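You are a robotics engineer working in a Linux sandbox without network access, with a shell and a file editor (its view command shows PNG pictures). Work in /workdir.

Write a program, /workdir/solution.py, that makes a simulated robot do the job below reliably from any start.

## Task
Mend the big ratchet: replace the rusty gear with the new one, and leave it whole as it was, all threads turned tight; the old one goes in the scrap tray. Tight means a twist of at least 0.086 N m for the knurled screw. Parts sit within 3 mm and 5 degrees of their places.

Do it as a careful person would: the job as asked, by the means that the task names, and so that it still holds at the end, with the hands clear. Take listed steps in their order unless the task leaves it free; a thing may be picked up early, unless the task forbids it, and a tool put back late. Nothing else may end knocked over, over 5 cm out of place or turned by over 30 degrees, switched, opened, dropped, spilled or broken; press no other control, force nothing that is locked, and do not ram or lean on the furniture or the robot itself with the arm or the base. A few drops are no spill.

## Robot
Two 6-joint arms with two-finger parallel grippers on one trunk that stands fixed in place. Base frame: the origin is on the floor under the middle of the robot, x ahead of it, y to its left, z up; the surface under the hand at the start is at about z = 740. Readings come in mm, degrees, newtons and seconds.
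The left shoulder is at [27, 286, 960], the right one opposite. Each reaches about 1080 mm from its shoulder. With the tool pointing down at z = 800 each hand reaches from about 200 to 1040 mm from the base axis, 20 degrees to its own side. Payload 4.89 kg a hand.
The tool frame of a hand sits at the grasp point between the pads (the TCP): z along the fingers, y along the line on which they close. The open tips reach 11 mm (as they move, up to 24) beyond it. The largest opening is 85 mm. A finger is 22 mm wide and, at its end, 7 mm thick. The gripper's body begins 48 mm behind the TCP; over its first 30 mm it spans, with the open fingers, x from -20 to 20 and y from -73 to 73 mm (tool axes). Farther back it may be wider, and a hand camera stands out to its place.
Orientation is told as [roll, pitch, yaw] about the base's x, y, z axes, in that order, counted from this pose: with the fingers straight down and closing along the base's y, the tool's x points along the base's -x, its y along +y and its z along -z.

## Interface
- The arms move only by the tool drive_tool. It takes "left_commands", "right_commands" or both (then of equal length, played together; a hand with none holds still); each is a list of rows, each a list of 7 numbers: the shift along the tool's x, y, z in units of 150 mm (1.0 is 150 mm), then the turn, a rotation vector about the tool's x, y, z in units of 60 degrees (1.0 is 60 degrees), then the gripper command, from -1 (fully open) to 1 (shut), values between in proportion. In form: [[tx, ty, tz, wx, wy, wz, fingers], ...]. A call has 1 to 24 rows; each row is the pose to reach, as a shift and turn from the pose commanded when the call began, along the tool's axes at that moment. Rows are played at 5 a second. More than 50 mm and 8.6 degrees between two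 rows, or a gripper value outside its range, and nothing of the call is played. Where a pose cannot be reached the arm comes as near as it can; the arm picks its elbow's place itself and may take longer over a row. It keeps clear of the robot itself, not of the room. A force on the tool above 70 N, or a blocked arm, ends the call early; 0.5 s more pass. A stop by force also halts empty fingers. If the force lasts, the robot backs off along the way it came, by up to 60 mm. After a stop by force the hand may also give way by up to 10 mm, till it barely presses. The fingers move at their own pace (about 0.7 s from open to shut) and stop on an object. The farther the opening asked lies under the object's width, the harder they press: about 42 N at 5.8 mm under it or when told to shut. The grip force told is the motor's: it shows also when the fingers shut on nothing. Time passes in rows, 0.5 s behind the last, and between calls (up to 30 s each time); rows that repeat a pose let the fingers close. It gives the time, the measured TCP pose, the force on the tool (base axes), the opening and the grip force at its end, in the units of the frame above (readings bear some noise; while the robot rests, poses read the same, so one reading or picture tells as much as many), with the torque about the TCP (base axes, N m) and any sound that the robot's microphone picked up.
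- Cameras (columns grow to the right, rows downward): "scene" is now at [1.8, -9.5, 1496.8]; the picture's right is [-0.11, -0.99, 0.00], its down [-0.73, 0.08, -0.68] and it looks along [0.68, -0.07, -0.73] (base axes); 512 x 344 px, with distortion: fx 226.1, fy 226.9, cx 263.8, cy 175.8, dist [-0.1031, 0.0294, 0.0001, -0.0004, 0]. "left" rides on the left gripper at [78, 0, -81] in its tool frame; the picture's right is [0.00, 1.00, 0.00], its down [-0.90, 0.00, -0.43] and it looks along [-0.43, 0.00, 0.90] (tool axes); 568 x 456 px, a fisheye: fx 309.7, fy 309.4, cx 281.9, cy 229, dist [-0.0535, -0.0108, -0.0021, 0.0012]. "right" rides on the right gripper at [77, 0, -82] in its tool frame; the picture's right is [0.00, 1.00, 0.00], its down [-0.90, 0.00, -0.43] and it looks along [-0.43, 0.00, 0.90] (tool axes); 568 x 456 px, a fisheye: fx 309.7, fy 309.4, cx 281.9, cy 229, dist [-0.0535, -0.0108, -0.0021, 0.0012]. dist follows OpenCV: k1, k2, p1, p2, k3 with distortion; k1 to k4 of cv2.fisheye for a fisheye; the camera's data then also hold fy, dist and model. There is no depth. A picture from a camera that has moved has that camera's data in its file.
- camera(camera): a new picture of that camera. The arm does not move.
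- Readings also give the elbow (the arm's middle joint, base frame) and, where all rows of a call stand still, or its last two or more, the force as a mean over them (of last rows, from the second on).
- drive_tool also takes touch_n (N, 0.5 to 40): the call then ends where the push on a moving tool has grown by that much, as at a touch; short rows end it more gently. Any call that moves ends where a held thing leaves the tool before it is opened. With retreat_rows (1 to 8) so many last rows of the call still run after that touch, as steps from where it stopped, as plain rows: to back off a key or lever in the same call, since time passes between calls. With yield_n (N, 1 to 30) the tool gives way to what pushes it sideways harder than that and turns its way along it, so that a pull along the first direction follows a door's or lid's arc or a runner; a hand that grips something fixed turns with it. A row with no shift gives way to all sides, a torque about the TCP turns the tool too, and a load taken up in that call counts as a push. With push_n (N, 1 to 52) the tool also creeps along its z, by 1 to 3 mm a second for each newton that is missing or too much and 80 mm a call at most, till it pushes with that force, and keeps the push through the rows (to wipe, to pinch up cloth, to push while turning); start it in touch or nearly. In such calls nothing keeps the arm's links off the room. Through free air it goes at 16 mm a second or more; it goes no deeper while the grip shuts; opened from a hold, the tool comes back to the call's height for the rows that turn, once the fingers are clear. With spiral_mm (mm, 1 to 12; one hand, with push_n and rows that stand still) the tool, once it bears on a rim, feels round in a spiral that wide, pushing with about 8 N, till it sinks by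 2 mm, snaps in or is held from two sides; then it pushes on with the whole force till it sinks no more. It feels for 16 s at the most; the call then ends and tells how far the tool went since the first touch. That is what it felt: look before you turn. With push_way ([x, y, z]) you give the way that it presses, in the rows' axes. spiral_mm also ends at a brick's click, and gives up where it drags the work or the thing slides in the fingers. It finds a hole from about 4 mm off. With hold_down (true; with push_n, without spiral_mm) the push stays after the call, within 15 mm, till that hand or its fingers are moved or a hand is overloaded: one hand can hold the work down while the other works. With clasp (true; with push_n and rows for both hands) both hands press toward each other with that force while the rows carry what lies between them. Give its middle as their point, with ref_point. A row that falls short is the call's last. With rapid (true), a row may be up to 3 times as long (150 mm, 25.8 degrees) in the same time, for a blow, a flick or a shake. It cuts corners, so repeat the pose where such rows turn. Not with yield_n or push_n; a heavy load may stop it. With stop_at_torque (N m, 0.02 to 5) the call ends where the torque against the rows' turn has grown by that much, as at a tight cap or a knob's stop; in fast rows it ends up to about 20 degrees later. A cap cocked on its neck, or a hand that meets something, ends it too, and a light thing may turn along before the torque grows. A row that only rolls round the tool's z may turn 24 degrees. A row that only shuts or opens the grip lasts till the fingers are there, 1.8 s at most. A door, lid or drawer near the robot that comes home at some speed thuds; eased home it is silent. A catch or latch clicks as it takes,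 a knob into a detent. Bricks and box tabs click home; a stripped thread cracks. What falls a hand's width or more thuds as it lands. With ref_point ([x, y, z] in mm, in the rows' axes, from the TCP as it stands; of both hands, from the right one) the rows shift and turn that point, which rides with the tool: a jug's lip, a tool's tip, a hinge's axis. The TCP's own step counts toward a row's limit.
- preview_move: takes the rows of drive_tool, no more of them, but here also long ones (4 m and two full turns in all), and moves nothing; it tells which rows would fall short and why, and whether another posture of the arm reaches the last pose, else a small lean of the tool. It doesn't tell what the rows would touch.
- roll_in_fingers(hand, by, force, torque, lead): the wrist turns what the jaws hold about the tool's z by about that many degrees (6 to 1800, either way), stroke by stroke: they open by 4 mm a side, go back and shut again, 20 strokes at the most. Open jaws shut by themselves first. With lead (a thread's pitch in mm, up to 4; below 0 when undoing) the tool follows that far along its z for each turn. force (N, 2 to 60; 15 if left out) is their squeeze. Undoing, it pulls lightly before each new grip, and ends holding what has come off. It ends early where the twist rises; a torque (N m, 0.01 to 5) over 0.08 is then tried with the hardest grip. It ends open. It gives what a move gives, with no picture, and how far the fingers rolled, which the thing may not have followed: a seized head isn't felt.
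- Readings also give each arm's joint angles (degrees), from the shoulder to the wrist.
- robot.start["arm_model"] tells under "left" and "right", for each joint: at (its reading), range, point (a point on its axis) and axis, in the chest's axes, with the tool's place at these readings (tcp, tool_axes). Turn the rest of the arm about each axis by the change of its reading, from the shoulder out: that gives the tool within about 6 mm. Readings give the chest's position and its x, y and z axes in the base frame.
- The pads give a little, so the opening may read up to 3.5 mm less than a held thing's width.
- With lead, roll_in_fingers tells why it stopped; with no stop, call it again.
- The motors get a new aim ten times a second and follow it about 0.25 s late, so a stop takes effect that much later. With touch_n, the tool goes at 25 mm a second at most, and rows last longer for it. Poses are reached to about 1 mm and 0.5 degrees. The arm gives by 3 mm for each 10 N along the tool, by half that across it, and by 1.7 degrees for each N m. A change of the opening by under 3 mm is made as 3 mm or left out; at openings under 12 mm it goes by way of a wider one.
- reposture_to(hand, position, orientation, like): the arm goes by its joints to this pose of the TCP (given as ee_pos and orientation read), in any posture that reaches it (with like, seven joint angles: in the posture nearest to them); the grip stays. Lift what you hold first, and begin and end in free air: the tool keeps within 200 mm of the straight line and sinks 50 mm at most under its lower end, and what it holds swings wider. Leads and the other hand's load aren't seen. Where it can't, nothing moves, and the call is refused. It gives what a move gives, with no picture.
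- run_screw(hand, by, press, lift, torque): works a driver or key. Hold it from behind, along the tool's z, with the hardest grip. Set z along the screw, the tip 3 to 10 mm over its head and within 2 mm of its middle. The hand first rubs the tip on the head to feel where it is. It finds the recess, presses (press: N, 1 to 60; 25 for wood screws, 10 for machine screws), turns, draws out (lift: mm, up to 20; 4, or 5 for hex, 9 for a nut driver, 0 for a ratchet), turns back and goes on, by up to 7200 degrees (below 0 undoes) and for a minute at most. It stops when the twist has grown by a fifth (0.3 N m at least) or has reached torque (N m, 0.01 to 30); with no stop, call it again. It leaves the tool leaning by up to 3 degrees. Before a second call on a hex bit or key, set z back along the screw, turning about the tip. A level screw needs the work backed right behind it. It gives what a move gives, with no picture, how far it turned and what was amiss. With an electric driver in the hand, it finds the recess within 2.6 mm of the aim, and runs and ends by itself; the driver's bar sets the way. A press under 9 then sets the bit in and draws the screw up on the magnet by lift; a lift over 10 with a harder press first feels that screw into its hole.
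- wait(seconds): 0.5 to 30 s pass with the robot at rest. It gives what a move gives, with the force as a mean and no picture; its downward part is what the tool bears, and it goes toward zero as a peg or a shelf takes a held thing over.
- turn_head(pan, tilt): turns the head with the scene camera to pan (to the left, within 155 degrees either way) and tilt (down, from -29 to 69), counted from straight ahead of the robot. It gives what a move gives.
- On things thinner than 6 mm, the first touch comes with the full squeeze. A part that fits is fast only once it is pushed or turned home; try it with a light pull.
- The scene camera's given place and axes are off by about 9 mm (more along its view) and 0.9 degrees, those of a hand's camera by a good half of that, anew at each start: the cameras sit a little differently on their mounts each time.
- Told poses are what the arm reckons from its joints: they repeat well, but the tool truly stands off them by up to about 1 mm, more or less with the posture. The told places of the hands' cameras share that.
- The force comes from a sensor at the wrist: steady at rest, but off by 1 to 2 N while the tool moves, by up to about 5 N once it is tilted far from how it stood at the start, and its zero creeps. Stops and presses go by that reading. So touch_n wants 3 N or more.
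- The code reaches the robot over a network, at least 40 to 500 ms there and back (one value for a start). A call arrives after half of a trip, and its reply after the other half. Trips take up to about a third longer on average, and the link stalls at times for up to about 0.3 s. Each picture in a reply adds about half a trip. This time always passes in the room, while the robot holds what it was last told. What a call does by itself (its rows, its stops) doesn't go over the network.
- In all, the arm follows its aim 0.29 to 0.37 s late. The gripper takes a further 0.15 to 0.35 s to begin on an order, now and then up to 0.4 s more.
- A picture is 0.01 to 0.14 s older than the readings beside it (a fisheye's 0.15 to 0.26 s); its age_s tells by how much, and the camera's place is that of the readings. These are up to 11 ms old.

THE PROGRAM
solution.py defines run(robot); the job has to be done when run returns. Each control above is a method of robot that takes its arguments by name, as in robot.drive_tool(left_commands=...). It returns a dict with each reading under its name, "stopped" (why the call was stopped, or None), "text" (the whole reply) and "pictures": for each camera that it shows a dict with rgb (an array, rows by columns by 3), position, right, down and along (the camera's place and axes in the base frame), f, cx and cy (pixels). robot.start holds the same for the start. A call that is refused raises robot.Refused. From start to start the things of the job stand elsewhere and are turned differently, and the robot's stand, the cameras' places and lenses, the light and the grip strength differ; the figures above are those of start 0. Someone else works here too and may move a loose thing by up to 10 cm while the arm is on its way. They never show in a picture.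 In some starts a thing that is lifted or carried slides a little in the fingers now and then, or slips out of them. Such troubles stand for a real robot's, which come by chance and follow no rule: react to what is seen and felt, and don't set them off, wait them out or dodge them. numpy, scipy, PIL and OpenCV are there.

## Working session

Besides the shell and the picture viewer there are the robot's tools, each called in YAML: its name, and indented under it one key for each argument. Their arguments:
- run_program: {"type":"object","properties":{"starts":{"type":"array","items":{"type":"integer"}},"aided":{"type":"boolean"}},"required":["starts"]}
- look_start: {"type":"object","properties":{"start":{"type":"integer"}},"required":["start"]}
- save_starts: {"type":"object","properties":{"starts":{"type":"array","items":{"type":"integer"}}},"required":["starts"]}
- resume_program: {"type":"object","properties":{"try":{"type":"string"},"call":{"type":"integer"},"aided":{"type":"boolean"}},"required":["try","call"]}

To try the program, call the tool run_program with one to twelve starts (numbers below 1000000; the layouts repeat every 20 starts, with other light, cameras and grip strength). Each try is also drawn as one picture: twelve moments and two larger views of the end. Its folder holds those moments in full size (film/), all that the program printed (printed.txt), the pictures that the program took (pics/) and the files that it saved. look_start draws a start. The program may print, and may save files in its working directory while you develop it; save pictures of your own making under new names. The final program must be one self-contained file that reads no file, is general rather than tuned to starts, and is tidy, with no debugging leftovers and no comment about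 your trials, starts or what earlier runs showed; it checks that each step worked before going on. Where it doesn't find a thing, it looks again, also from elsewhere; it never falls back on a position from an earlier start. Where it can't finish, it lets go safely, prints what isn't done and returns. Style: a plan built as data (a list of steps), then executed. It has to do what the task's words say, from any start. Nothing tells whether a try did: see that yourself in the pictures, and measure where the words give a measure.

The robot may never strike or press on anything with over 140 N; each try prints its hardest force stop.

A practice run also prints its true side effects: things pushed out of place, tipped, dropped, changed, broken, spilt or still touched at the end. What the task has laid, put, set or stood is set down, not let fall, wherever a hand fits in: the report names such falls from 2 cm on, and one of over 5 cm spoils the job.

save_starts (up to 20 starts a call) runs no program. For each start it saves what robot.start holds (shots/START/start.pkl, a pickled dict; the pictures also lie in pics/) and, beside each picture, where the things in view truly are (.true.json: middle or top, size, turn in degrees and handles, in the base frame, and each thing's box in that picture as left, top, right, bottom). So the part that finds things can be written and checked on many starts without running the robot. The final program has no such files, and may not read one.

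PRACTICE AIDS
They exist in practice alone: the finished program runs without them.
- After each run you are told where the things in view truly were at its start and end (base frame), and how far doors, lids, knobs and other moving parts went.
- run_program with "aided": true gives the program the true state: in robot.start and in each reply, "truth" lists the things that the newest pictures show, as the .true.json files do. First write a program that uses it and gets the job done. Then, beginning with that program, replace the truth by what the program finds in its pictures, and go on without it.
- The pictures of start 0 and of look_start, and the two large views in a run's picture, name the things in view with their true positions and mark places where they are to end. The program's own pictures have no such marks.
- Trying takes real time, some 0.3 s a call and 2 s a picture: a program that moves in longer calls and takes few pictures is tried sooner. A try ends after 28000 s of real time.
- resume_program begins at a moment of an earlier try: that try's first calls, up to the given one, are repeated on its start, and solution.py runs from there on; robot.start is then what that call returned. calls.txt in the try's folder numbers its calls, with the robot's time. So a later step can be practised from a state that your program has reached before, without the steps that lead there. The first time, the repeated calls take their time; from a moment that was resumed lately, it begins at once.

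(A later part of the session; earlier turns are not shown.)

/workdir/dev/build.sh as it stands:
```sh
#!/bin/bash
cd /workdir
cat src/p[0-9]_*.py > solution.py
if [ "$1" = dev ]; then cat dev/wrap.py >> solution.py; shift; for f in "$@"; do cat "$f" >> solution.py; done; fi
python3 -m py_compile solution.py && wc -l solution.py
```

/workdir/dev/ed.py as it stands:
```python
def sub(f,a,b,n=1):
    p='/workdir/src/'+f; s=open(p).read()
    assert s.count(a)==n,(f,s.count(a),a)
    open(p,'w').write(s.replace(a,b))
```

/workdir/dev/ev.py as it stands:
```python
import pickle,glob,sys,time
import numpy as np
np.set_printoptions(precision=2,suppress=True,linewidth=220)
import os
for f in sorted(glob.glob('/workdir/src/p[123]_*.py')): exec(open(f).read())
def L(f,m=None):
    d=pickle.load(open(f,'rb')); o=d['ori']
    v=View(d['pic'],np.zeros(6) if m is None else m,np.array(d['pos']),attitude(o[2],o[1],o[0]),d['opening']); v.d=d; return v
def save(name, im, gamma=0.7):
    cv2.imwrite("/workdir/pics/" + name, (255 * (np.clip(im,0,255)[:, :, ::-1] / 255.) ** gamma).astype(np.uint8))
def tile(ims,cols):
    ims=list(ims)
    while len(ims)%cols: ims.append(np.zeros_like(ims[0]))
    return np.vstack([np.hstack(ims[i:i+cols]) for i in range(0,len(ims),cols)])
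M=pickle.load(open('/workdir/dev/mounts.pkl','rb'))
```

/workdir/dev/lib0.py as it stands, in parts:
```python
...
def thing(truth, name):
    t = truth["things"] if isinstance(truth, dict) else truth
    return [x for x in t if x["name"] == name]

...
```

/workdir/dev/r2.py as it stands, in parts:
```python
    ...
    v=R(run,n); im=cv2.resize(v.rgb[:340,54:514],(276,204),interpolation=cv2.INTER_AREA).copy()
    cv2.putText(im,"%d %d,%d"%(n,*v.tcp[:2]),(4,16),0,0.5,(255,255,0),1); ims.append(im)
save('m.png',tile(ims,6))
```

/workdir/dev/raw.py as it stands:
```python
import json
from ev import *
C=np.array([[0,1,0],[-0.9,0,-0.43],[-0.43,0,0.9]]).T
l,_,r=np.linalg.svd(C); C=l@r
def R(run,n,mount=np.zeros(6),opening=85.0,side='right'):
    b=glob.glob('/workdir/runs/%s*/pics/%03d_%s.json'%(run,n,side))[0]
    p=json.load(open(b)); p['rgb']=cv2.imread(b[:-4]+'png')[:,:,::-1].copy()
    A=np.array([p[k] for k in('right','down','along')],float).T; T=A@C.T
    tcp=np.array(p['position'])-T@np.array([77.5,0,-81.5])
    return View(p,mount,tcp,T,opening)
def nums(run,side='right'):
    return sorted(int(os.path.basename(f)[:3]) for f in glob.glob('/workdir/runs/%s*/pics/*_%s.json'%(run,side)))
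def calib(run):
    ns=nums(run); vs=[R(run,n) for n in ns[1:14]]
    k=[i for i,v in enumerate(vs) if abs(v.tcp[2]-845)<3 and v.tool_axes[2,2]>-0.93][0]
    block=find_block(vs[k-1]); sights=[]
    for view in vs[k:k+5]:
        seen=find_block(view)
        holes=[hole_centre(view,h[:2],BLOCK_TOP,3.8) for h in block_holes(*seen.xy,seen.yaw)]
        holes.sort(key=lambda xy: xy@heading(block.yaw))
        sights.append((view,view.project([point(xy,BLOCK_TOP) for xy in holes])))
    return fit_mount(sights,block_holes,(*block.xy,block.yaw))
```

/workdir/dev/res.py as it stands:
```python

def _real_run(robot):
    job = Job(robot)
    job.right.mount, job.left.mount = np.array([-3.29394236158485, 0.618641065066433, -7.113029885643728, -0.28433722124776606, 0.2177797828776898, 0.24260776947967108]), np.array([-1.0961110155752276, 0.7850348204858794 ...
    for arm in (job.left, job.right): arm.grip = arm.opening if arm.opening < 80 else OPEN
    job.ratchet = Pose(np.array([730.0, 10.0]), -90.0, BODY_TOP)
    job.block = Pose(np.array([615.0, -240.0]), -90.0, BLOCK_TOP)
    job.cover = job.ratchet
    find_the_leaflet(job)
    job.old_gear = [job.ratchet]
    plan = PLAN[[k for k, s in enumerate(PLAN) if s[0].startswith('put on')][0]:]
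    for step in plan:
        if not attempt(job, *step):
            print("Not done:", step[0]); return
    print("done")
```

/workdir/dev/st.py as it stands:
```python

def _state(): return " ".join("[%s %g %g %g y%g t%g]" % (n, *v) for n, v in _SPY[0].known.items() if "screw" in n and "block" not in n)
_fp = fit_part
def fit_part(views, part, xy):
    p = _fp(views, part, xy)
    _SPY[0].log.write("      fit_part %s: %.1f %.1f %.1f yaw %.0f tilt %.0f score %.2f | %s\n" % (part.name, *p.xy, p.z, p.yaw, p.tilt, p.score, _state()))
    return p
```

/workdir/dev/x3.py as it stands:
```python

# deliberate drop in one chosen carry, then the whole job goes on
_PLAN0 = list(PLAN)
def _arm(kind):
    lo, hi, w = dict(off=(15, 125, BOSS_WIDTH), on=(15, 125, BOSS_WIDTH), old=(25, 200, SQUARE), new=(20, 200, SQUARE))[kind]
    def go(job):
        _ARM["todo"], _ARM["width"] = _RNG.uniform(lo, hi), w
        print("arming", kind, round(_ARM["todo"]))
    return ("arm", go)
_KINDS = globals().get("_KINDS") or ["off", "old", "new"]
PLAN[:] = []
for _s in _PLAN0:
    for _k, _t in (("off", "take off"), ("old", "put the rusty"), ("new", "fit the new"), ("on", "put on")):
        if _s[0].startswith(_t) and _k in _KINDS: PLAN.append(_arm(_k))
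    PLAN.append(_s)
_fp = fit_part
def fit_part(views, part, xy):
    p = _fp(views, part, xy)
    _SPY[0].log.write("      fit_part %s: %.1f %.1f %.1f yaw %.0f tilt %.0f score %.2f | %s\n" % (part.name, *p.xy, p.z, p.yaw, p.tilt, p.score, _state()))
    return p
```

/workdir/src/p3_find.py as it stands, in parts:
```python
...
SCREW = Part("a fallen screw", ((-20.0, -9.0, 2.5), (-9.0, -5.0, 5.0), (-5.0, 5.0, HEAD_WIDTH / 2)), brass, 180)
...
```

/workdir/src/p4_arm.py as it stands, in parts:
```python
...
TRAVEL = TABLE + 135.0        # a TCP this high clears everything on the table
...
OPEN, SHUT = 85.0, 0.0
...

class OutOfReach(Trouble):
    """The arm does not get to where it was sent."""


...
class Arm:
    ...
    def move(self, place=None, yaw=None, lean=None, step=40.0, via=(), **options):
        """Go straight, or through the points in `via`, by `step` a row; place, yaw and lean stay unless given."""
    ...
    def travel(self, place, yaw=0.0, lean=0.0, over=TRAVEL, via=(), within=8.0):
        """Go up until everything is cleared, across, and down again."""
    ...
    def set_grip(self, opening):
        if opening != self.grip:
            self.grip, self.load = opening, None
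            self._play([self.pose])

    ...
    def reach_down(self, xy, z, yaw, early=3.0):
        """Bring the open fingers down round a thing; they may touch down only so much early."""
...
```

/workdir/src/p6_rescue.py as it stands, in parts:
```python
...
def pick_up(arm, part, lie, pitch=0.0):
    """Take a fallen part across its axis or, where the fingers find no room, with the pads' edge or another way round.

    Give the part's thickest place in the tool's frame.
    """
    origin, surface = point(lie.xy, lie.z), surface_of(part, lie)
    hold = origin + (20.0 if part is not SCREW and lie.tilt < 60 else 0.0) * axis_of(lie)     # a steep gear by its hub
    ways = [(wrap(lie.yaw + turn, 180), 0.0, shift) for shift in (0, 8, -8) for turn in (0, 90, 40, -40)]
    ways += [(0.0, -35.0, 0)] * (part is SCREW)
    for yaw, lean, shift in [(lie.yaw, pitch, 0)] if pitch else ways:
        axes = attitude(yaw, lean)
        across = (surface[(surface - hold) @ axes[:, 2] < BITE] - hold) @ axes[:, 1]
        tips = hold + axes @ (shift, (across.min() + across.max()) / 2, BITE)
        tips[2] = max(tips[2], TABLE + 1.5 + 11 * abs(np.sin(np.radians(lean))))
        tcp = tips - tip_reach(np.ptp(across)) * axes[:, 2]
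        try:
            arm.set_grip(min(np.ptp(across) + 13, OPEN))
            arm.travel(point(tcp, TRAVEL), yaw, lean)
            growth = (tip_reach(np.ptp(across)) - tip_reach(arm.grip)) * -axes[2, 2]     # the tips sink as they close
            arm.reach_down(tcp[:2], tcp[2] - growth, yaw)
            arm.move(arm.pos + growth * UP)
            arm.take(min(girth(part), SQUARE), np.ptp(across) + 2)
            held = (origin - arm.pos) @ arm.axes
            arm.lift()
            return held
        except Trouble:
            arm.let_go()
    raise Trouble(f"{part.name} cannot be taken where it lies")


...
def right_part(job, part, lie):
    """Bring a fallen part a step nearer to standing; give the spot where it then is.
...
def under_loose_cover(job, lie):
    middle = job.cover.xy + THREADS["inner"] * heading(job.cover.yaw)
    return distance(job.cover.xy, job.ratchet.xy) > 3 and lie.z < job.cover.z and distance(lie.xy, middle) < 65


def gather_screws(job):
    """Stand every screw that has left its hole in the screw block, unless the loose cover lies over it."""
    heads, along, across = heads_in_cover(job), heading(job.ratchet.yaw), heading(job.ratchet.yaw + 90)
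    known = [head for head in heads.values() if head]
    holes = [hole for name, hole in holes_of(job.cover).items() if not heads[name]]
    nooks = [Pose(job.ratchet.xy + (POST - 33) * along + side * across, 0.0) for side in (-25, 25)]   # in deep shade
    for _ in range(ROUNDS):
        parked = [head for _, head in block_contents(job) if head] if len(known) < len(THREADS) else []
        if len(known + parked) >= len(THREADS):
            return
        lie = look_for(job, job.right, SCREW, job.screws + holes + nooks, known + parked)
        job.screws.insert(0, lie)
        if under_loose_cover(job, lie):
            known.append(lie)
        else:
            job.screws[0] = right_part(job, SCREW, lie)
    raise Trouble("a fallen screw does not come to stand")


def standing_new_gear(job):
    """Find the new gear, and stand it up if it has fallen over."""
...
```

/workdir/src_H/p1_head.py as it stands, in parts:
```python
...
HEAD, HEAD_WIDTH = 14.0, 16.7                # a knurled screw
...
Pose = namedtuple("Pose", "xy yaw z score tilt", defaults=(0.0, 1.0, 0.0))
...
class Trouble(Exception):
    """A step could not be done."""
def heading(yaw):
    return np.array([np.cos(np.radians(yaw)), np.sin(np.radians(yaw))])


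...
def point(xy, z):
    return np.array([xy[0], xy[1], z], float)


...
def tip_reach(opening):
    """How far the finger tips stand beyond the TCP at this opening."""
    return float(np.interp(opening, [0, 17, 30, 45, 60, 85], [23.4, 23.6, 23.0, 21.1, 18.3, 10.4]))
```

View /workdir/pics/m.png

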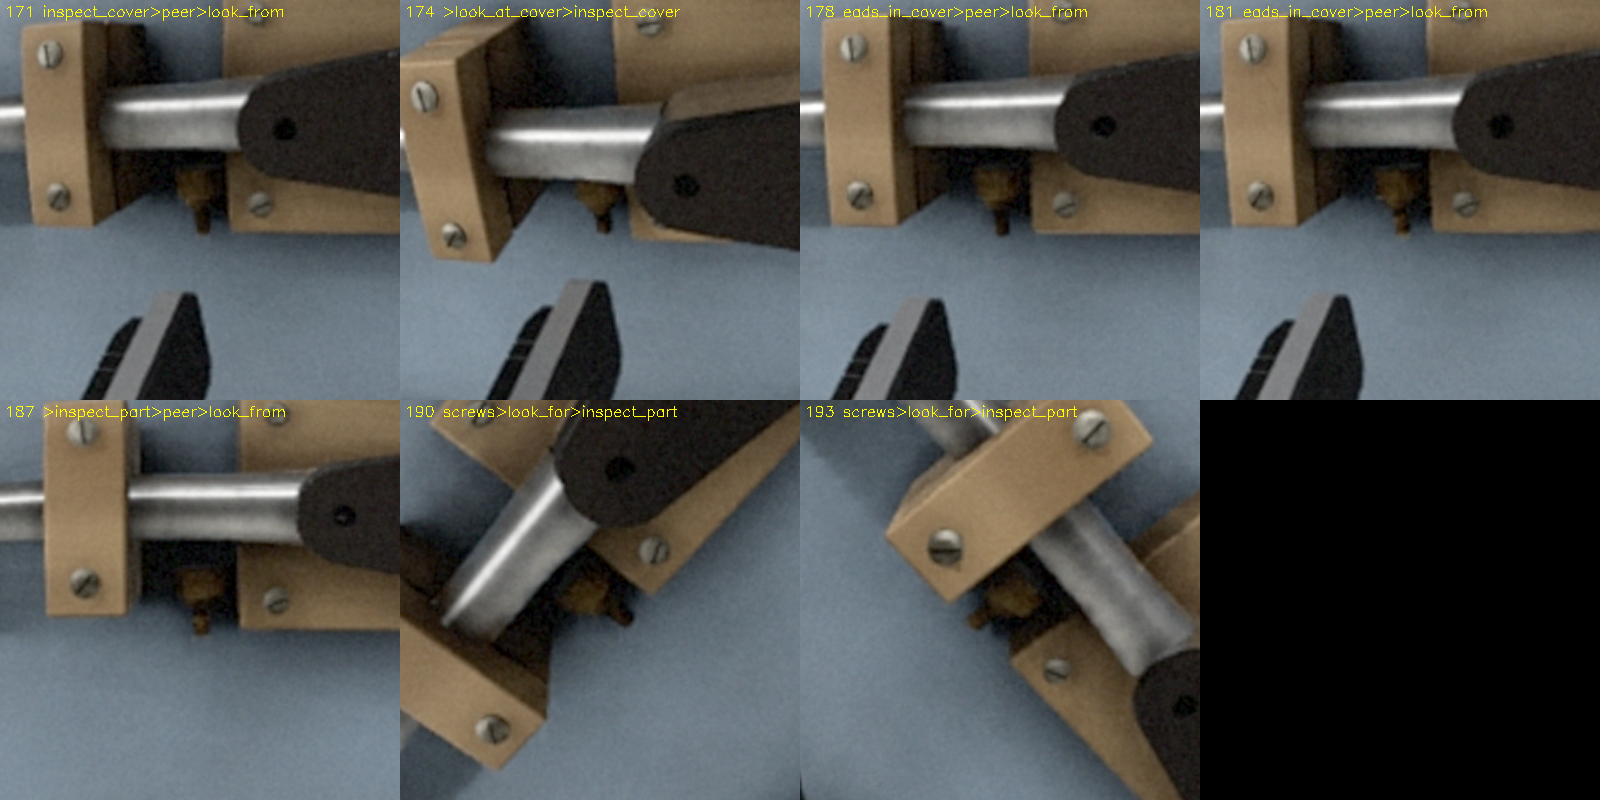

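```bash
cd /workdir; cat > dev/e24.py <<'E'
from ed import sub
sub('p4_arm.py','''class OutOfReach(Trouble):''','''class Cramped(Trouble):
    """The fingers find no room round a thing."""


class OutOfReach(Trouble):''')
sub('p6_rescue.py','''    raise Trouble(f"{part.name} cannot be taken where it lies")
''','''    raise Cramped(f"{part.name} cannot be taken where it lies")


def drag_clear(job, lie):
    """Draw a screw away from the ratchet's side, the shut finger tips pressing lightly on it; give its new spot."""
    arm, across = job.right, heading(job.ratchet.yaw + 90)
    away = across * np.sign((lie.xy - job.ratchet.xy) @ across)
    arm.set_grip(SHUT)
    arm.travel(point(lie.xy + 3 * away, TRAVEL), job.yaw)
    arm.reach_down(lie.xy + 3 * away, lie.z + HEAD_WIDTH / 2 + tip_reach(SHUT), job.yaw)
    arm.move(arm.pos + point(50 * away, 0), step=3.0, push_n=4.0)
    return Pose(lie.xy + 35 * away, 0.0)
''')
sub('p6_rescue.py','''        if under_loose_cover(job, lie):
            known.append(lie)
        else:
            job.screws[0] = right_part(job, SCREW, lie)
''','''        if under_loose_cover(job, lie):
            known.append(lie)
            continue
        try:
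            job.screws.insert(0, right_part(job, SCREW, lie))
        except Cramped:
            job.screws.insert(0, drag_clear(job, lie))
''')
E
cd dev; python3 e24.py; cd ..; python3 dev/mkres.py 047_start118 363 "start the inner"; dev/build.sh dev dev/st.py dev/res.py; head -3 runs/050_start118/calls.txt; grep -c . runs/050_start118/calls.txt; sed -n '536,548p' runs/050_start118/calls.txt | cut -c1-120
```

```text
1433 solution.py
1 2.0 s drive_tool
2 3.7 s drive_tool
3 4.8 s wait
1127
536 841.8 s wait
537 841.9 s camera
538 845.8 s drive_tool
539 847.0 s drive_tool
540 848.1 s wait
541 848.2 s camera
542 849.3 s drive_tool
543 850.4 s wait
544 850.5 s camera
545 852.5 s drive_tool
546 853.6 s wait
547 853.8 s camera
548 855.7 s drive_tool
```

resume_program:
  try: "050_start118"
  call: 541
  aided: true

```text
start 118: the program ran to its end; ended at 1449 s after 348 calls; force stops 0; side effects: none; picture: runs/051_start118/film.png
truly, at the start (base frame, mm): new gear middle [809.0, 4.0, 771.0], turned 55.0 degrees; ratchet cover middle [730.0, -27.0, 797.0], turned -90.0 degrees; knurled screw middle [730.0, -43.0, 796.0], turned -90.0 degrees; knurled screw middle [730.0, -80.0, 796.0], turned -90.0 degrees; rusty gear middle [730.0, 10.0, 794.0], turned -90.0 degrees; scrap top [661.0, 157.0, 744.0], turned -100.0 degrees; screw block middle [615.0, -240.0, 750.0], turned -90.0 degrees; gear block middle [605.0, -120.0, 746.0], turned -90.0 degrees; scrap tray middle [661.0, 157.0, 756.0], turned -100.0 degrees
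truly, at the end (base frame, mm): new gear middle [730.0, 10.0, 795.0], turned 91.0 degrees; ratchet cover middle [730.0, -27.0, 797.0], turned -90.0 degrees; knurled screw middle [730.0, -43.0, 796.0], turned -101.0 degrees; knurled screw middle [730.0, -80.0, 796.0], turned -11.0 degrees; rusty gear middle [650.0, 184.0, 775.0], turned 180.0 degrees; scrap top [649.0, 185.0, 744.0], turned -94.0 degrees; screw block middle [615.0, -240.0, 750.0], turned -90.0 degrees; scrap tray middle [649.0, 185.0, 756.0], turned -94.0 degrees; gear block middle [605.0, -120.0, 746.0], turned -90.0 degrees
done
calls 348
```

```bash
cd /workdir/dev; python3 lg.py 051_start118 1 200 'drag_clear|fit_part' | cut -c1-190
```

```text
      fit_part a fallen screw: 756.6 -121.2 749.2 yaw -179 tilt 89 score 1.24 | [screw1 615 -219 761 y-89 t0] [screw2 763 -121 749 y92 t90]
100 drag_clear>set_grip r 1 p[746.8,-121.4,875.8] o0,-35,0 F1,-1,1 op0.0/28.2
101 gather_screws>drag_clear r 5 p[759.6,-121.2,874.1] o0,-0,0 F0,1,-0 op0.0/27.9
102 drag_clear>reach_down r 1 p[759.7,-121.2,869.3] o0,-0,0 F0,1,-0 op0.0/28.8
103 drag_clear>reach_down r 18{touch_n: 8.0} p[759.9,-121.1,781.7] o-0,-0,0 F0,1,0 op0.0/28.4
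104 drag_clear>reach_down r 1 p[759.8,-121.1,781.0] o-0,-0,0 F0,1,1 op0.0/26.8
105 gather_screws>drag_clear r 17{push_n: 4.0} p[809.0,-121.3,781.1] o0,0,0 F-2,1,4 op0.0/26.6
      fit_part a fallen screw: 804.0 -119.9 748.8 yaw -179 tilt 95 score 1.56 | [screw1 615 -219 761 y-89 t0] [screw2 812 -120 748 y-179 t90]
      fit_part a fallen screw: 803.9 -119.8 749.0 yaw 180 tilt 98 score 1.55 | [screw1 615 -219 761 y-89 t0] [screw2 812 -120 748 y-179 t90]
      fit_part a fallen screw: 514.4 -118.3 748.6 yaw -90 tilt 86 score 1.57 | [screw1 615 -219 761 y-89 t0] [screw2 514 -111 748 y-90 t90]
```

```bash
cd /workdir; cat > dev/e25.py <<'E'
from ed import sub
sub('p6_rescue.py','''    arm.set_grip(SHUT)
    arm.travel(point(lie.xy + 3 * away, TRAVEL), job.yaw)
    arm.reach_down(lie.xy + 3 * away, lie.z + HEAD_WIDTH / 2 + tip_reach(SHUT), job.yaw)
    arm.move(arm.pos + point(50 * away, 0), step=3.0, push_n=4.0)
    return Pose(lie.xy + 35 * away, 0.0)
''','''    start, end, back = lie.xy + 3 * away, lie.xy + 50 * away, heading(job.leaflet.yaw)
    end -= back * max((end - job.leaflet.xy) @ back + 22, 0.0)
    arm.set_grip(SHUT)
    arm.travel(point(start, TRAVEL), job.yaw)
    arm.reach_down(start, lie.z + HEAD_WIDTH / 2 + tip_reach(SHUT), job.yaw)
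    arm.move(point(end, arm.pos[2]), step=3.0, push_n=4.0)
    return Pose(end, 0.0)
''')
E
cd dev; python3 e25.py; cd ..; dev/build.sh; awk 'length>120{print FILENAME": "FNR}' solution.py; python3 -m pyflakes solution.py 2>&1 | head; rm -rf src_H; cp -r src src_H; cp solution.py dev/solution_052.py
```

```text
1340 solution.py
python3.13: No module named pyflakes
```

run_program:
  starts: [128,129,130,131,132,133,134,135,136,137,138,139]

```text
start 128: the program ran to its end; ended at 719 s after 411 calls; force stops 0; side effects: none; picture: runs/052_start128/film.png
truly, at the start (base frame, mm): new gear middle [571.0, -31.0, 771.0], turned -36.0 degrees; ratchet cover middle [730.0, -27.0, 797.0], turned -90.0 degrees; knurled screw middle [730.0, -43.0, 796.0], turned -90.0 degrees; knurled screw middle [730.0, -80.0, 796.0], turned -90.0 degrees; rusty gear middle [730.0, 10.0, 794.0], turned -90.0 degrees; scrap top [711.0, 227.0, 744.0], turned -72.0 degrees; screw block middle [615.0, -240.0, 750.0], turned -90.0 degrees; gear block middle [605.0, -120.0, 746.0], turned -90.0 degrees; scrap tray middle [711.0, 227.0, 756.0], turned -72.0 degrees; leaflet middle [961.0, -158.0, 873.0], turned -88.0 degrees
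truly, at the end (base frame, mm): new gear middle [730.0, 10.0, 795.0], turned 0.0 degrees; ratchet cover middle [730.0, -27.0, 797.0], turned -90.0 degrees; knurled screw middle [730.0, -43.0, 796.0], turned -170.0 degrees; knurled screw middle [730.0, -80.0, 796.0], turned -170.0 degrees; rusty gear middle [713.0, 229.0, 775.0], turned -90.0 degrees; scrap top [711.0, 227.0, 744.0], turned -72.0 degrees; screw block middle [615.0, -240.0, 750.0], turned -90.0 degrees; scrap tray middle [711.0, 227.0, 756.0], turned -72.0 degrees; gear block middle [605.0, -120.0, 746.0], turned -90.0 degrees
The ratchet is mended, and the rusty gear is in the scrap tray.

start 129: the program ran to its end; ended at 718 s after 458 calls; force stops 0; side effects: none; picture: runs/052_start129/film.png
truly, at the start (base frame, mm): new gear middle [565.0, 17.0, 771.0], turned 13.0 degrees; ratchet cover middle [730.0, -27.0, 797.0], turned -90.0 degrees; knurled screw middle [730.0, -43.0, 796.0], turned -90.0 degrees; knurled screw middle [730.0, -80.0, 796.0], turned -90.0 degrees; rusty gear middle [730.0, 10.0, 794.0], turned -90.0 degrees; scrap top [712.0, 243.0, 744.0], turned -123.0 degrees; scrap tray middle [712.0, 243.0, 756.0], turned -123.0 degrees; screw block middle [615.0, -240.0, 750.0], turned -90.0 degrees; gear block middle [605.0, -120.0, 746.0], turned -90.0 degrees
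truly, at the end (base frame, mm): new gear middle [730.0, 10.0, 795.0], turned 0.0 degrees; ratchet cover middle [730.0, -27.0, 797.0], turned -90.0 degrees; knurled screw middle [730.0, -43.0, 796.0], turned -168.0 degrees; knurled screw middle [730.0, -80.0, 796.0], turned -168.0 degrees; rusty gear middle [713.0, 248.0, 775.0], turned -90.0 degrees; scrap top [713.0, 248.0, 744.0], turned -122.0 degrees; screw block middle [615.0, -240.0, 750.0], turned -90.0 degrees; scrap tray middle [713.0, 248.0, 756.0], turned -122.0 degrees; gear block middle [605.0, -120.0, 746.0], turned -90.0 degrees
Trying to put the rusty gear in the scrap tray: it slipped out of the fingers
The ratchet is mended, and the rusty gear is in the scrap tray.

start 130: the program ran to its end; ended at 790 s after 444 calls; force stops 0; side effects: none; picture: runs/052_start130/film.png
truly, at the start (base frame, mm): new gear middle [714.0, -142.0, 771.0], turned -35.0 degrees; ratchet cover middle [630.0, -77.0, 797.0], turned -90.0 degrees; knurled screw middle [630.0, -93.0, 796.0], turned -90.0 degrees; knurled screw middle [630.0, -130.0, 796.0], turned -90.0 degrees; rusty gear middle [630.0, -40.0, 794.0], turned -90.0 degrees; scrap top [655.0, 191.0, 744.0], turned -125.0 degrees; scrap tray middle [655.0, 191.0, 756.0], turned -125.0 degrees; screw block middle [515.0, -290.0, 750.0], turned -90.0 degrees; gear block middle [505.0, -170.0, 746.0], turned -90.0 degrees; leaflet middle [886.0, -139.0, 873.0], turned -91.0 degrees
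truly, at the end (base frame, mm): new gear middle [630.0, -40.0, 795.0], turned 0.0 degrees; ratchet cover middle [630.0, -77.0, 797.0], turned -90.0 degrees; knurled screw middle [630.0, -93.0, 796.0], turned -169.0 degrees; knurled screw middle [630.0, -130.0, 796.0], turned -168.0 degrees; rusty gear middle [655.0, 190.0, 775.0], turned -90.0 degrees; scrap top [655.0, 191.0, 744.0], turned -125.0 degrees; screw block middle [515.0, -290.0, 750.0], turned -90.0 degrees; gear block middle [505.0, -170.0, 746.0], turned -90.0 degrees; scrap tray middle [655.0, 191.0, 756.0], turned -125.0 degrees
The ratchet is mended, and the rusty gear is in the scrap tray.

start 131: the program ran to its end; ended at 685 s after 430 calls; force stops 0; side effects: none; picture: runs/052_start131/film.png
truly, at the start (base frame, mm): new gear middle [470.0, -58.0, 771.0], turned -131.0 degrees; ratchet cover middle [730.0, 23.0, 797.0], turned -90.0 degrees; knurled screw middle [730.0, 7.0, 796.0], turned -90.0 degrees; knurled screw middle [730.0, -30.0, 796.0], turned -90.0 degrees; rusty gear middle [730.0, 60.0, 794.0], turned -90.0 degrees; scrap top [735.0, 244.0, 744.0], turned -99.0 degrees; scrap tray middle [735.0, 244.0, 756.0], turned -99.0 degrees; screw block middle [615.0, -190.0, 750.0], turned -90.0 degrees; gear block middle [605.0, -70.0, 746.0], turned -90.0 degrees
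truly, at the end (base frame, mm): new gear middle [730.0, 60.0, 794.0], turned -90.0 degrees; ratchet cover middle [729.0, 23.0, 797.0], turned -90.0 degrees; knurled screw middle [730.0, 7.0, 796.0], turned -167.0 degrees; knurled screw middle [730.0, -30.0, 796.0], turned -166.0 degrees; rusty gear middle [736.0, 245.0, 775.0], turned -90.0 degrees; scrap top [735.0, 244.0, 744.0], turned -99.0 degrees; screw block middle [615.0, -190.0, 750.0], turned -90.0 degrees; scrap tray middle [735.0, 244.0, 756.0], turned -99.0 degrees; gear block middle [605.0, -70.0, 746.0], turned -90.0 degrees
The ratchet is mended, and the rusty gear is in the scrap tray.

start 132: the program ran to its end; ended at 633 s after 408 calls; force stops 0; side effects: none; picture: runs/052_start132/film.png
truly, at the start (base frame, mm): new gear middle [512.0, -26.0, 771.0], turned -171.0 degrees; ratchet cover middle [730.0, -27.0, 797.0], turned -90.0 degrees; knurled screw middle [730.0, -43.0, 796.0], turned -90.0 degrees; knurled screw middle [730.0, -80.0, 796.0], turned -90.0 degrees; rusty gear middle [730.0, 10.0, 794.0], turned -90.0 degrees; scrap top [745.0, 234.0, 744.0], turned -53.0 degrees; screw block middle [615.0, -240.0, 750.0], turned -90.0 degrees; gear block middle [605.0, -120.0, 746.0], turned -90.0 degrees; scrap tray middle [745.0, 234.0, 756.0], turned -53.0 degrees; leaflet middle [896.0, -120.0, 873.0], turned -89.0 degrees
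truly, at the end (base frame, mm): new gear middle [730.0, 10.0, 795.0], turned 180.0 degrees; ratchet cover middle [730.0, -27.0, 797.0], turned -90.0 degrees; knurled screw middle [730.0, -43.0, 796.0], turned -166.0 degrees; knurled screw middle [730.0, -80.0, 796.0], turned -167.0 degrees; rusty gear middle [746.0, 235.0, 775.0], turned -90.0 degrees; scrap top [745.0, 234.0, 744.0], turned -53.0 degrees; screw block middle [615.0, -240.0, 750.0], turned -90.0 degrees; scrap tray middle [745.0, 234.0, 756.0], turned -53.0 degrees; gear block middle [605.0, -120.0, 746.0], turned -90.0 degrees
The ratchet is mended, and the rusty gear is in the scrap tray.

start 133: the program ran to its end; ended at 742 s after 429 calls; force stops 0; side effects: none; picture: runs/052_start133/film.png
truly, at the start (base frame, mm): new gear middle [607.0, 2.0, 771.0], turned 83.0 degrees; ratchet cover middle [730.0, -27.0, 797.0], turned -90.0 degrees; knurled screw middle [730.0, -43.0, 796.0], turned -90.0 degrees; knurled screw middle [730.0, -80.0, 796.0], turned -90.0 degrees; rusty gear middle [730.0, 10.0, 794.0], turned -90.0 degrees; scrap top [734.0, 216.0, 744.0], turned -95.0 degrees; screw block middle [615.0, -240.0, 750.0], turned -90.0 degrees; gear block middle [605.0, -120.0, 746.0], turned -90.0 degrees; scrap tray middle [734.0, 216.0, 756.0], turned -95.0 degrees; leaflet middle [937.0, -63.0, 873.0], turned -96.0 degrees
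truly, at the end (base frame, mm): new gear middle [730.0, 10.0, 795.0], turned 90.0 degrees; ratchet cover middle [730.0, -27.0, 797.0], turned -90.0 degrees; knurled screw middle [730.0, -43.0, 796.0], turned -167.0 degrees; knurled screw middle [730.0, -80.0, 796.0], turned -60.0 degrees; rusty gear middle [733.0, 218.0, 775.0], turned -90.0 degrees; scrap top [734.0, 216.0, 744.0], turned -95.0 degrees; screw block middle [615.0, -240.0, 750.0], turned -90.0 degrees; scrap tray middle [734.0, 216.0, 756.0], turned -95.0 degrees; gear block middle [605.0, -120.0, 746.0], turned -90.0 degrees
The ratchet is mended, and the rusty gear is in the scrap tray.

start 134: the program ran to its end; ended at 780 s after 431 calls; force stops 0; side effects: none; picture: runs/052_start134/film.png
truly, at the start (base frame, mm): new gear middle [761.0, 5.0, 771.0], turned 55.0 degrees; ratchet cover middle [680.0, 73.0, 797.0], turned -90.0 degrees; knurled screw middle [680.0, 57.0, 796.0], turned -90.0 degrees; knurled screw middle [680.0, 20.0, 796.0], turned -90.0 degrees; rusty gear middle [680.0, 110.0, 794.0], turned -90.0 degrees; scrap top [651.0, 303.0, 744.0], turned -112.0 degrees; scrap tray middle [651.0, 303.0, 756.0], turned -112.0 degrees; screw block middle [565.0, -140.0, 750.0], turned -90.0 degrees; gear block middle [555.0, -20.0, 746.0], turned -90.0 degrees; leaflet middle [922.0, 6.0, 873.0], turned -91.0 degrees
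truly, at the end (base frame, mm): new gear middle [680.0, 110.0, 795.0], turned 89.0 degrees; ratchet cover middle [680.0, 73.0, 797.0], turned -89.0 degrees; knurled screw middle [680.0, 57.0, 796.0], turned -165.0 degrees; knurled screw middle [680.0, 20.0, 796.0], turned 148.0 degrees; rusty gear middle [652.0, 303.0, 775.0], turned -90.0 degrees; scrap top [651.0, 303.0, 744.0], turned -112.0 degrees; scrap tray middle [651.0, 303.0, 756.0], turned -112.0 degrees; screw block middle [565.0, -140.0, 750.0], turned -90.0 degrees
The ratchet is mended, and the rusty gear is in the scrap tray.

start 135: the program ran to its end; ended at 702 s after 413 calls; force stops 0; side effects: none; picture: runs/052_start135/film.png
truly, at the start (base frame, mm): new gear middle [665.0, -174.0, 779.0], turned -74.0 degrees; ratchet cover middle [780.0, -77.0, 797.0], turned -90.0 degrees; knurled screw middle [780.0, -93.0, 796.0], turned -90.0 degrees; knurled screw middle [780.0, -130.0, 796.0], turned -90.0 degrees; rusty gear middle [780.0, -40.0, 794.0], turned -90.0 degrees; scrap top [636.0, 10.0, 744.0], turned 91.0 degrees; screw block middle [665.0, -290.0, 750.0], turned -90.0 degrees; scrap tray middle [636.0, 10.0, 756.0], turned 91.0 degrees; gear block middle [665.0, -174.0, 746.0], turned -74.0 degrees
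truly, at the end (base frame, mm): new gear middle [780.0, -40.0, 795.0], turned -90.0 degrees; ratchet cover middle [780.0, -77.0, 797.0], turned -90.0 degrees; knurled screw middle [780.0, -93.0, 796.0], turned -171.0 degrees; knurled screw middle [780.0, -130.0, 796.0], turned -172.0 degrees; rusty gear middle [636.0, 11.0, 775.0], turned -90.0 degrees; scrap top [636.0, 10.0, 744.0], turned 91.0 degrees; screw block middle [665.0, -290.0, 750.0], turned -90.0 degrees; gear block middle [665.0, -174.0, 746.0], turned -74.0 degrees
The ratchet is mended, and the rusty gear is in the scrap tray.

start 136: the program ran to its end; ended at 758 s after 443 calls; force stops 0; side effects: none; picture: runs/052_start136/film.png
truly, at the start (base frame, mm): new gear middle [598.0, 14.0, 771.0], turned 7.0 degrees; ratchet cover middle [780.0, -27.0, 797.0], turned -90.0 degrees; knurled screw middle [780.0, -43.0, 796.0], turned -90.0 degrees; knurled screw middle [780.0, -80.0, 796.0], turned -90.0 degrees; rusty gear middle [780.0, 10.0, 794.0], turned -90.0 degrees; scrap top [688.0, 188.0, 744.0], turned -71.0 degrees; screw block middle [665.0, -240.0, 750.0], turned -90.0 degrees; gear block middle [655.0, -120.0, 746.0], turned -90.0 degrees; scrap tray middle [688.0, 188.0, 756.0], turned -71.0 degrees
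truly, at the end (base frame, mm): new gear middle [780.0, 10.0, 795.0], turned 1.0 degrees; ratchet cover middle [780.0, -27.0, 797.0], turned -90.0 degrees; knurled screw middle [780.0, -43.0, 796.0], turned -165.0 degrees; knurled screw middle [780.0, -80.0, 796.0], turned 46.0 degrees; rusty gear middle [688.0, 188.0, 775.0], turned -90.0 degrees; scrap top [688.0, 188.0, 744.0], turned -71.0 degrees; screw block middle [665.0, -240.0, 750.0], turned -90.0 degrees; scrap tray middle [688.0, 188.0, 756.0], turned -71.0 degrees; gear block middle [655.0, -120.0, 746.0], turned -90.0 degrees
The ratchet is mended, and the rusty gear is in the scrap tray.

start 137: the program ran to its end; ended at 754 s after 433 calls; force stops 0; side effects: none; picture: runs/052_start137/film.png
truly, at the start (base frame, mm): new gear middle [662.0, -10.0, 771.0], turned 135.0 degrees; ratchet cover middle [780.0, -127.0, 797.0], turned -90.0 degrees; knurled screw middle [780.0, -143.0, 796.0], turned -90.0 degrees; knurled screw middle [780.0, -180.0, 796.0], turned -90.0 degrees; rusty gear middle [780.0, -90.0, 794.0], turned -90.0 degrees; scrap top [895.0, 107.0, 744.0], turned -74.0 degrees; screw block middle [665.0, -340.0, 750.0], turned -90.0 degrees; gear block middle [655.0, -220.0, 746.0], turned -90.0 degrees; leaflet middle [1006.0, -252.0, 873.0], turned -95.0 degrees
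truly, at the end (base frame, mm): new gear middle [780.0, -90.0, 795.0], turned 90.0 degrees; ratchet cover middle [780.0, -126.0, 797.0], turned -90.0 degrees; knurled screw middle [780.0, -143.0, 796.0], turned -173.0 degrees; knurled screw middle [780.0, -180.0, 796.0], turned -170.0 degrees; rusty gear middle [894.0, 108.0, 775.0], turned -90.0 degrees; scrap top [895.0, 107.0, 744.0], turned -74.0 degrees; screw block middle [665.0, -340.0, 750.0], turned -90.0 degrees; gear block middle [655.0, -220.0, 746.0], turned -90.0 degrees
The ratchet is mended, and the rusty gear is in the scrap tray.

start 138: the program ran to its end; ended at 737 s after 414 calls; force stops 0; side effects: none; picture: runs/052_start138/film.png
truly, at the start (base frame, mm): new gear middle [809.0, 4.0, 771.0], turned 55.0 degrees; ratchet cover middle [730.0, -27.0, 797.0], turned -90.0 degrees; knurled screw middle [730.0, -43.0, 796.0], turned -90.0 degrees; knurled screw middle [730.0, -80.0, 796.0], turned -90.0 degrees; rusty gear middle [730.0, 10.0, 794.0], turned -90.0 degrees; scrap top [661.0, 157.0, 744.0], turned -100.0 degrees; scrap tray middle [661.0, 157.0, 756.0], turned -100.0 degrees; screw block middle [615.0, -240.0, 750.0], turned -90.0 degrees; gear block middle [605.0, -120.0, 746.0], turned -90.0 degrees; leaflet middle [974.0, -51.0, 873.0], turned -84.0 degrees
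truly, at the end (base frame, mm): new gear middle [730.0, 10.0, 795.0], turned 89.0 degrees; ratchet cover middle [729.0, -27.0, 797.0], turned -90.0 degrees; knurled screw middle [730.0, -43.0, 796.0], turned -163.0 degrees; knurled screw middle [730.0, -80.0, 796.0], turned -169.0 degrees; rusty gear middle [661.0, 160.0, 775.0], turned -90.0 degrees; scrap top [661.0, 157.0, 744.0], turned -100.0 degrees; screw block middle [615.0, -240.0, 750.0], turned -90.0 degrees; scrap tray middle [661.0, 157.0, 756.0], turned -100.0 degrees; gear block middle [605.0, -120.0, 746.0], turned -90.0 degrees
The ratchet is mended, and the rusty gear is in the scrap tray.

start 139: the program ran to its end; ended at 818 s after 420 calls; force stops 0; side effects: none; picture: runs/052_start139/film.png
truly, at the start (base frame, mm): new gear middle [567.0, 46.0, 771.0], turned -144.0 degrees; ratchet cover middle [730.0, 23.0, 797.0], turned -90.0 degrees; knurled screw middle [730.0, 7.0, 796.0], turned -90.0 degrees; knurled screw middle [730.0, -30.0, 796.0], turned -90.0 degrees; rusty gear middle [730.0, 60.0, 794.0], turned -90.0 degrees; scrap top [626.0, 275.0, 744.0], turned -85.0 degrees; screw block middle [615.0, -190.0, 750.0], turned -90.0 degrees; scrap tray middle [626.0, 275.0, 756.0], turned -85.0 degrees; gear block middle [605.0, -70.0, 746.0], turned -90.0 degrees
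truly, at the end (base frame, mm): new gear middle [730.0, 60.0, 795.0], turned -179.0 degrees; ratchet cover middle [730.0, 23.0, 797.0], turned -90.0 degrees; knurled screw middle [730.0, 7.0, 796.0], turned -170.0 degrees; knurled screw middle [730.0, -30.0, 796.0], turned -89.0 degrees; rusty gear middle [627.0, 276.0, 775.0], turned -90.0 degrees; scrap top [626.0, 275.0, 744.0], turned -85.0 degrees; scrap tray middle [626.0, 275.0, 756.0], turned -85.0 degrees; screw block middle [615.0, -190.0, 750.0], turned -90.0 degrees; gear block middle [605.0, -70.0, 746.0], turned -90.0 degrees
The ratchet is mended, and the rusty gear is in the scrap tray.
```

View /workdir/runs/052_start129/film.png

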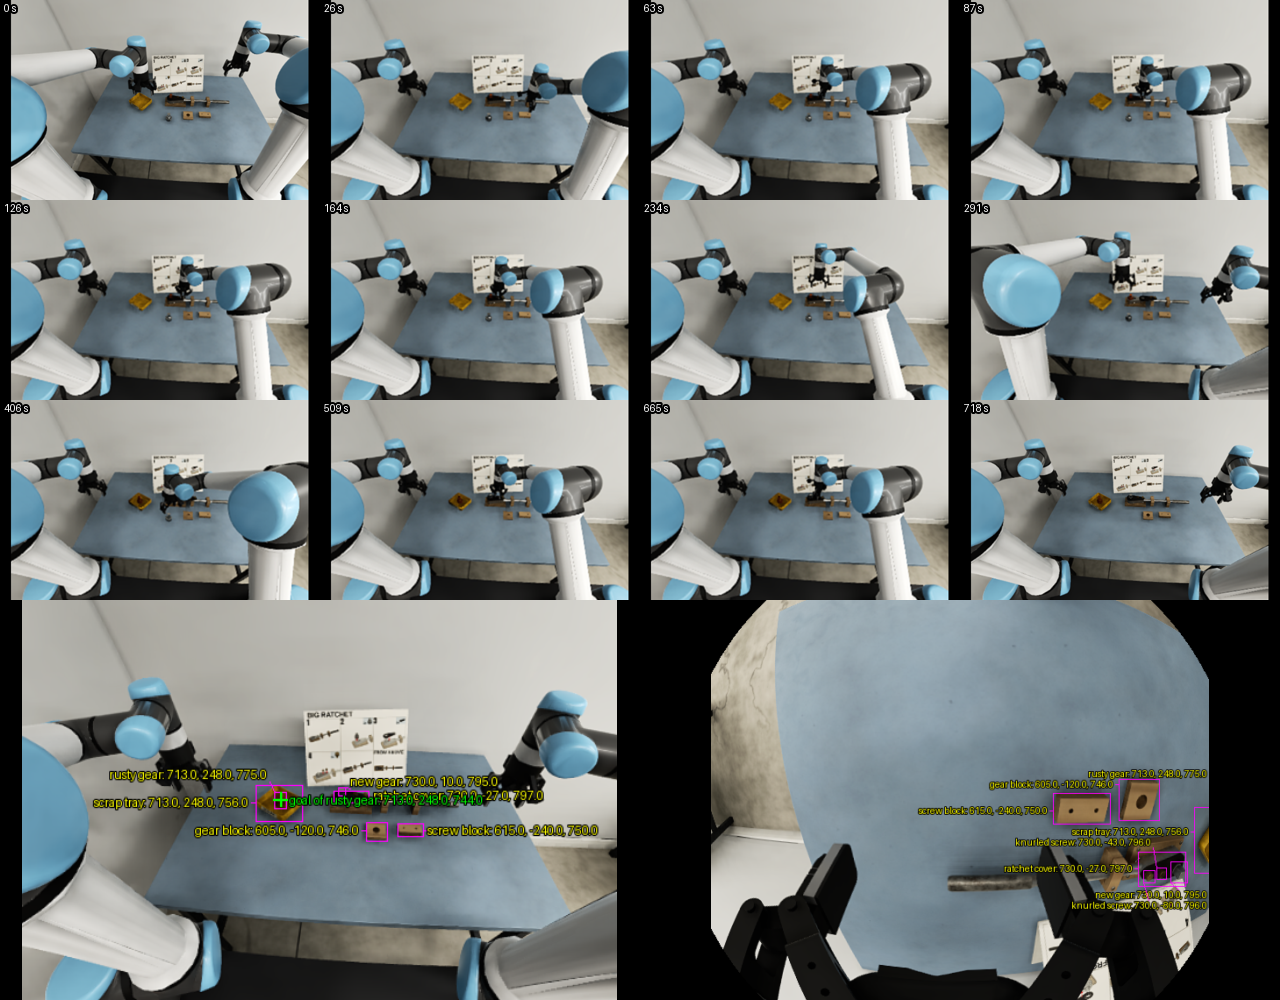

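```bash
cd /workdir/dev; cat ../runs/052_start129/printed.txt; python3 - <<'E'
from raw import *
run='052_start129'; ims=[]
for n in nums(run,'left')[1:]:
    v=R(run,n,side='left'); im=cv2.resize(v.rgb[:380,34:534],(250,190),interpolation=cv2.INTER_AREA).copy()
    cv2.putText(im,"%d %d,%d"%(n,*v.tcp[:2]),(4,16),0,0.5,(255,255,0),1); ims.append(im)
save('m.png',tile(ims[5:],6))
E
```

```text
Trying to put the rusty gear in the scrap tray: it slipped out of the fingers
The ratchet is mended, and the rusty gear is in the scrap tray.
```

View /workdir/pics/m.png

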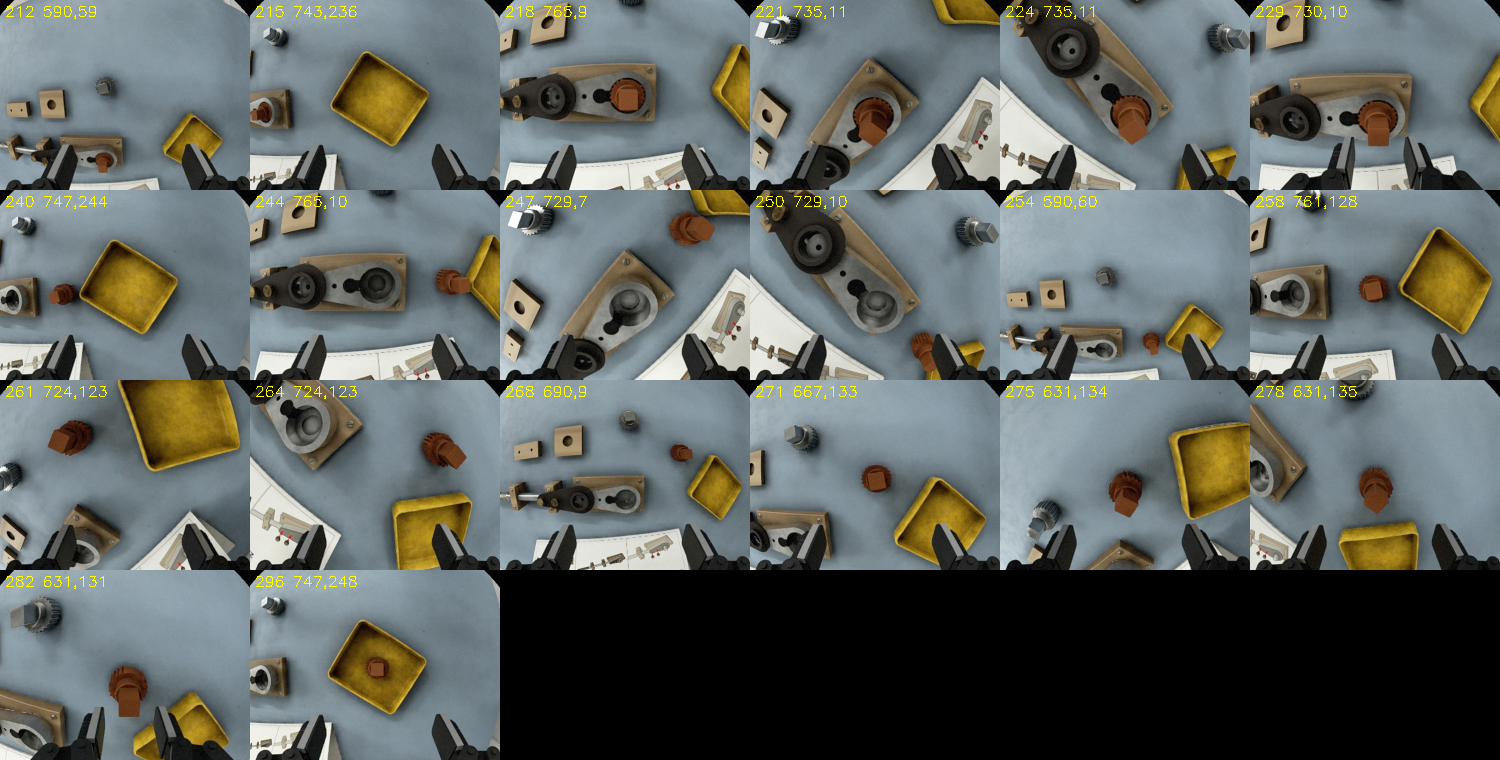

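```bash
cd /workdir; cat dev/k2.py; dev/build.sh dev dev/drop.py dev/k2.py dev/x3.py
```

```text
_KINDS=["off","on"]
1464 solution.py
```

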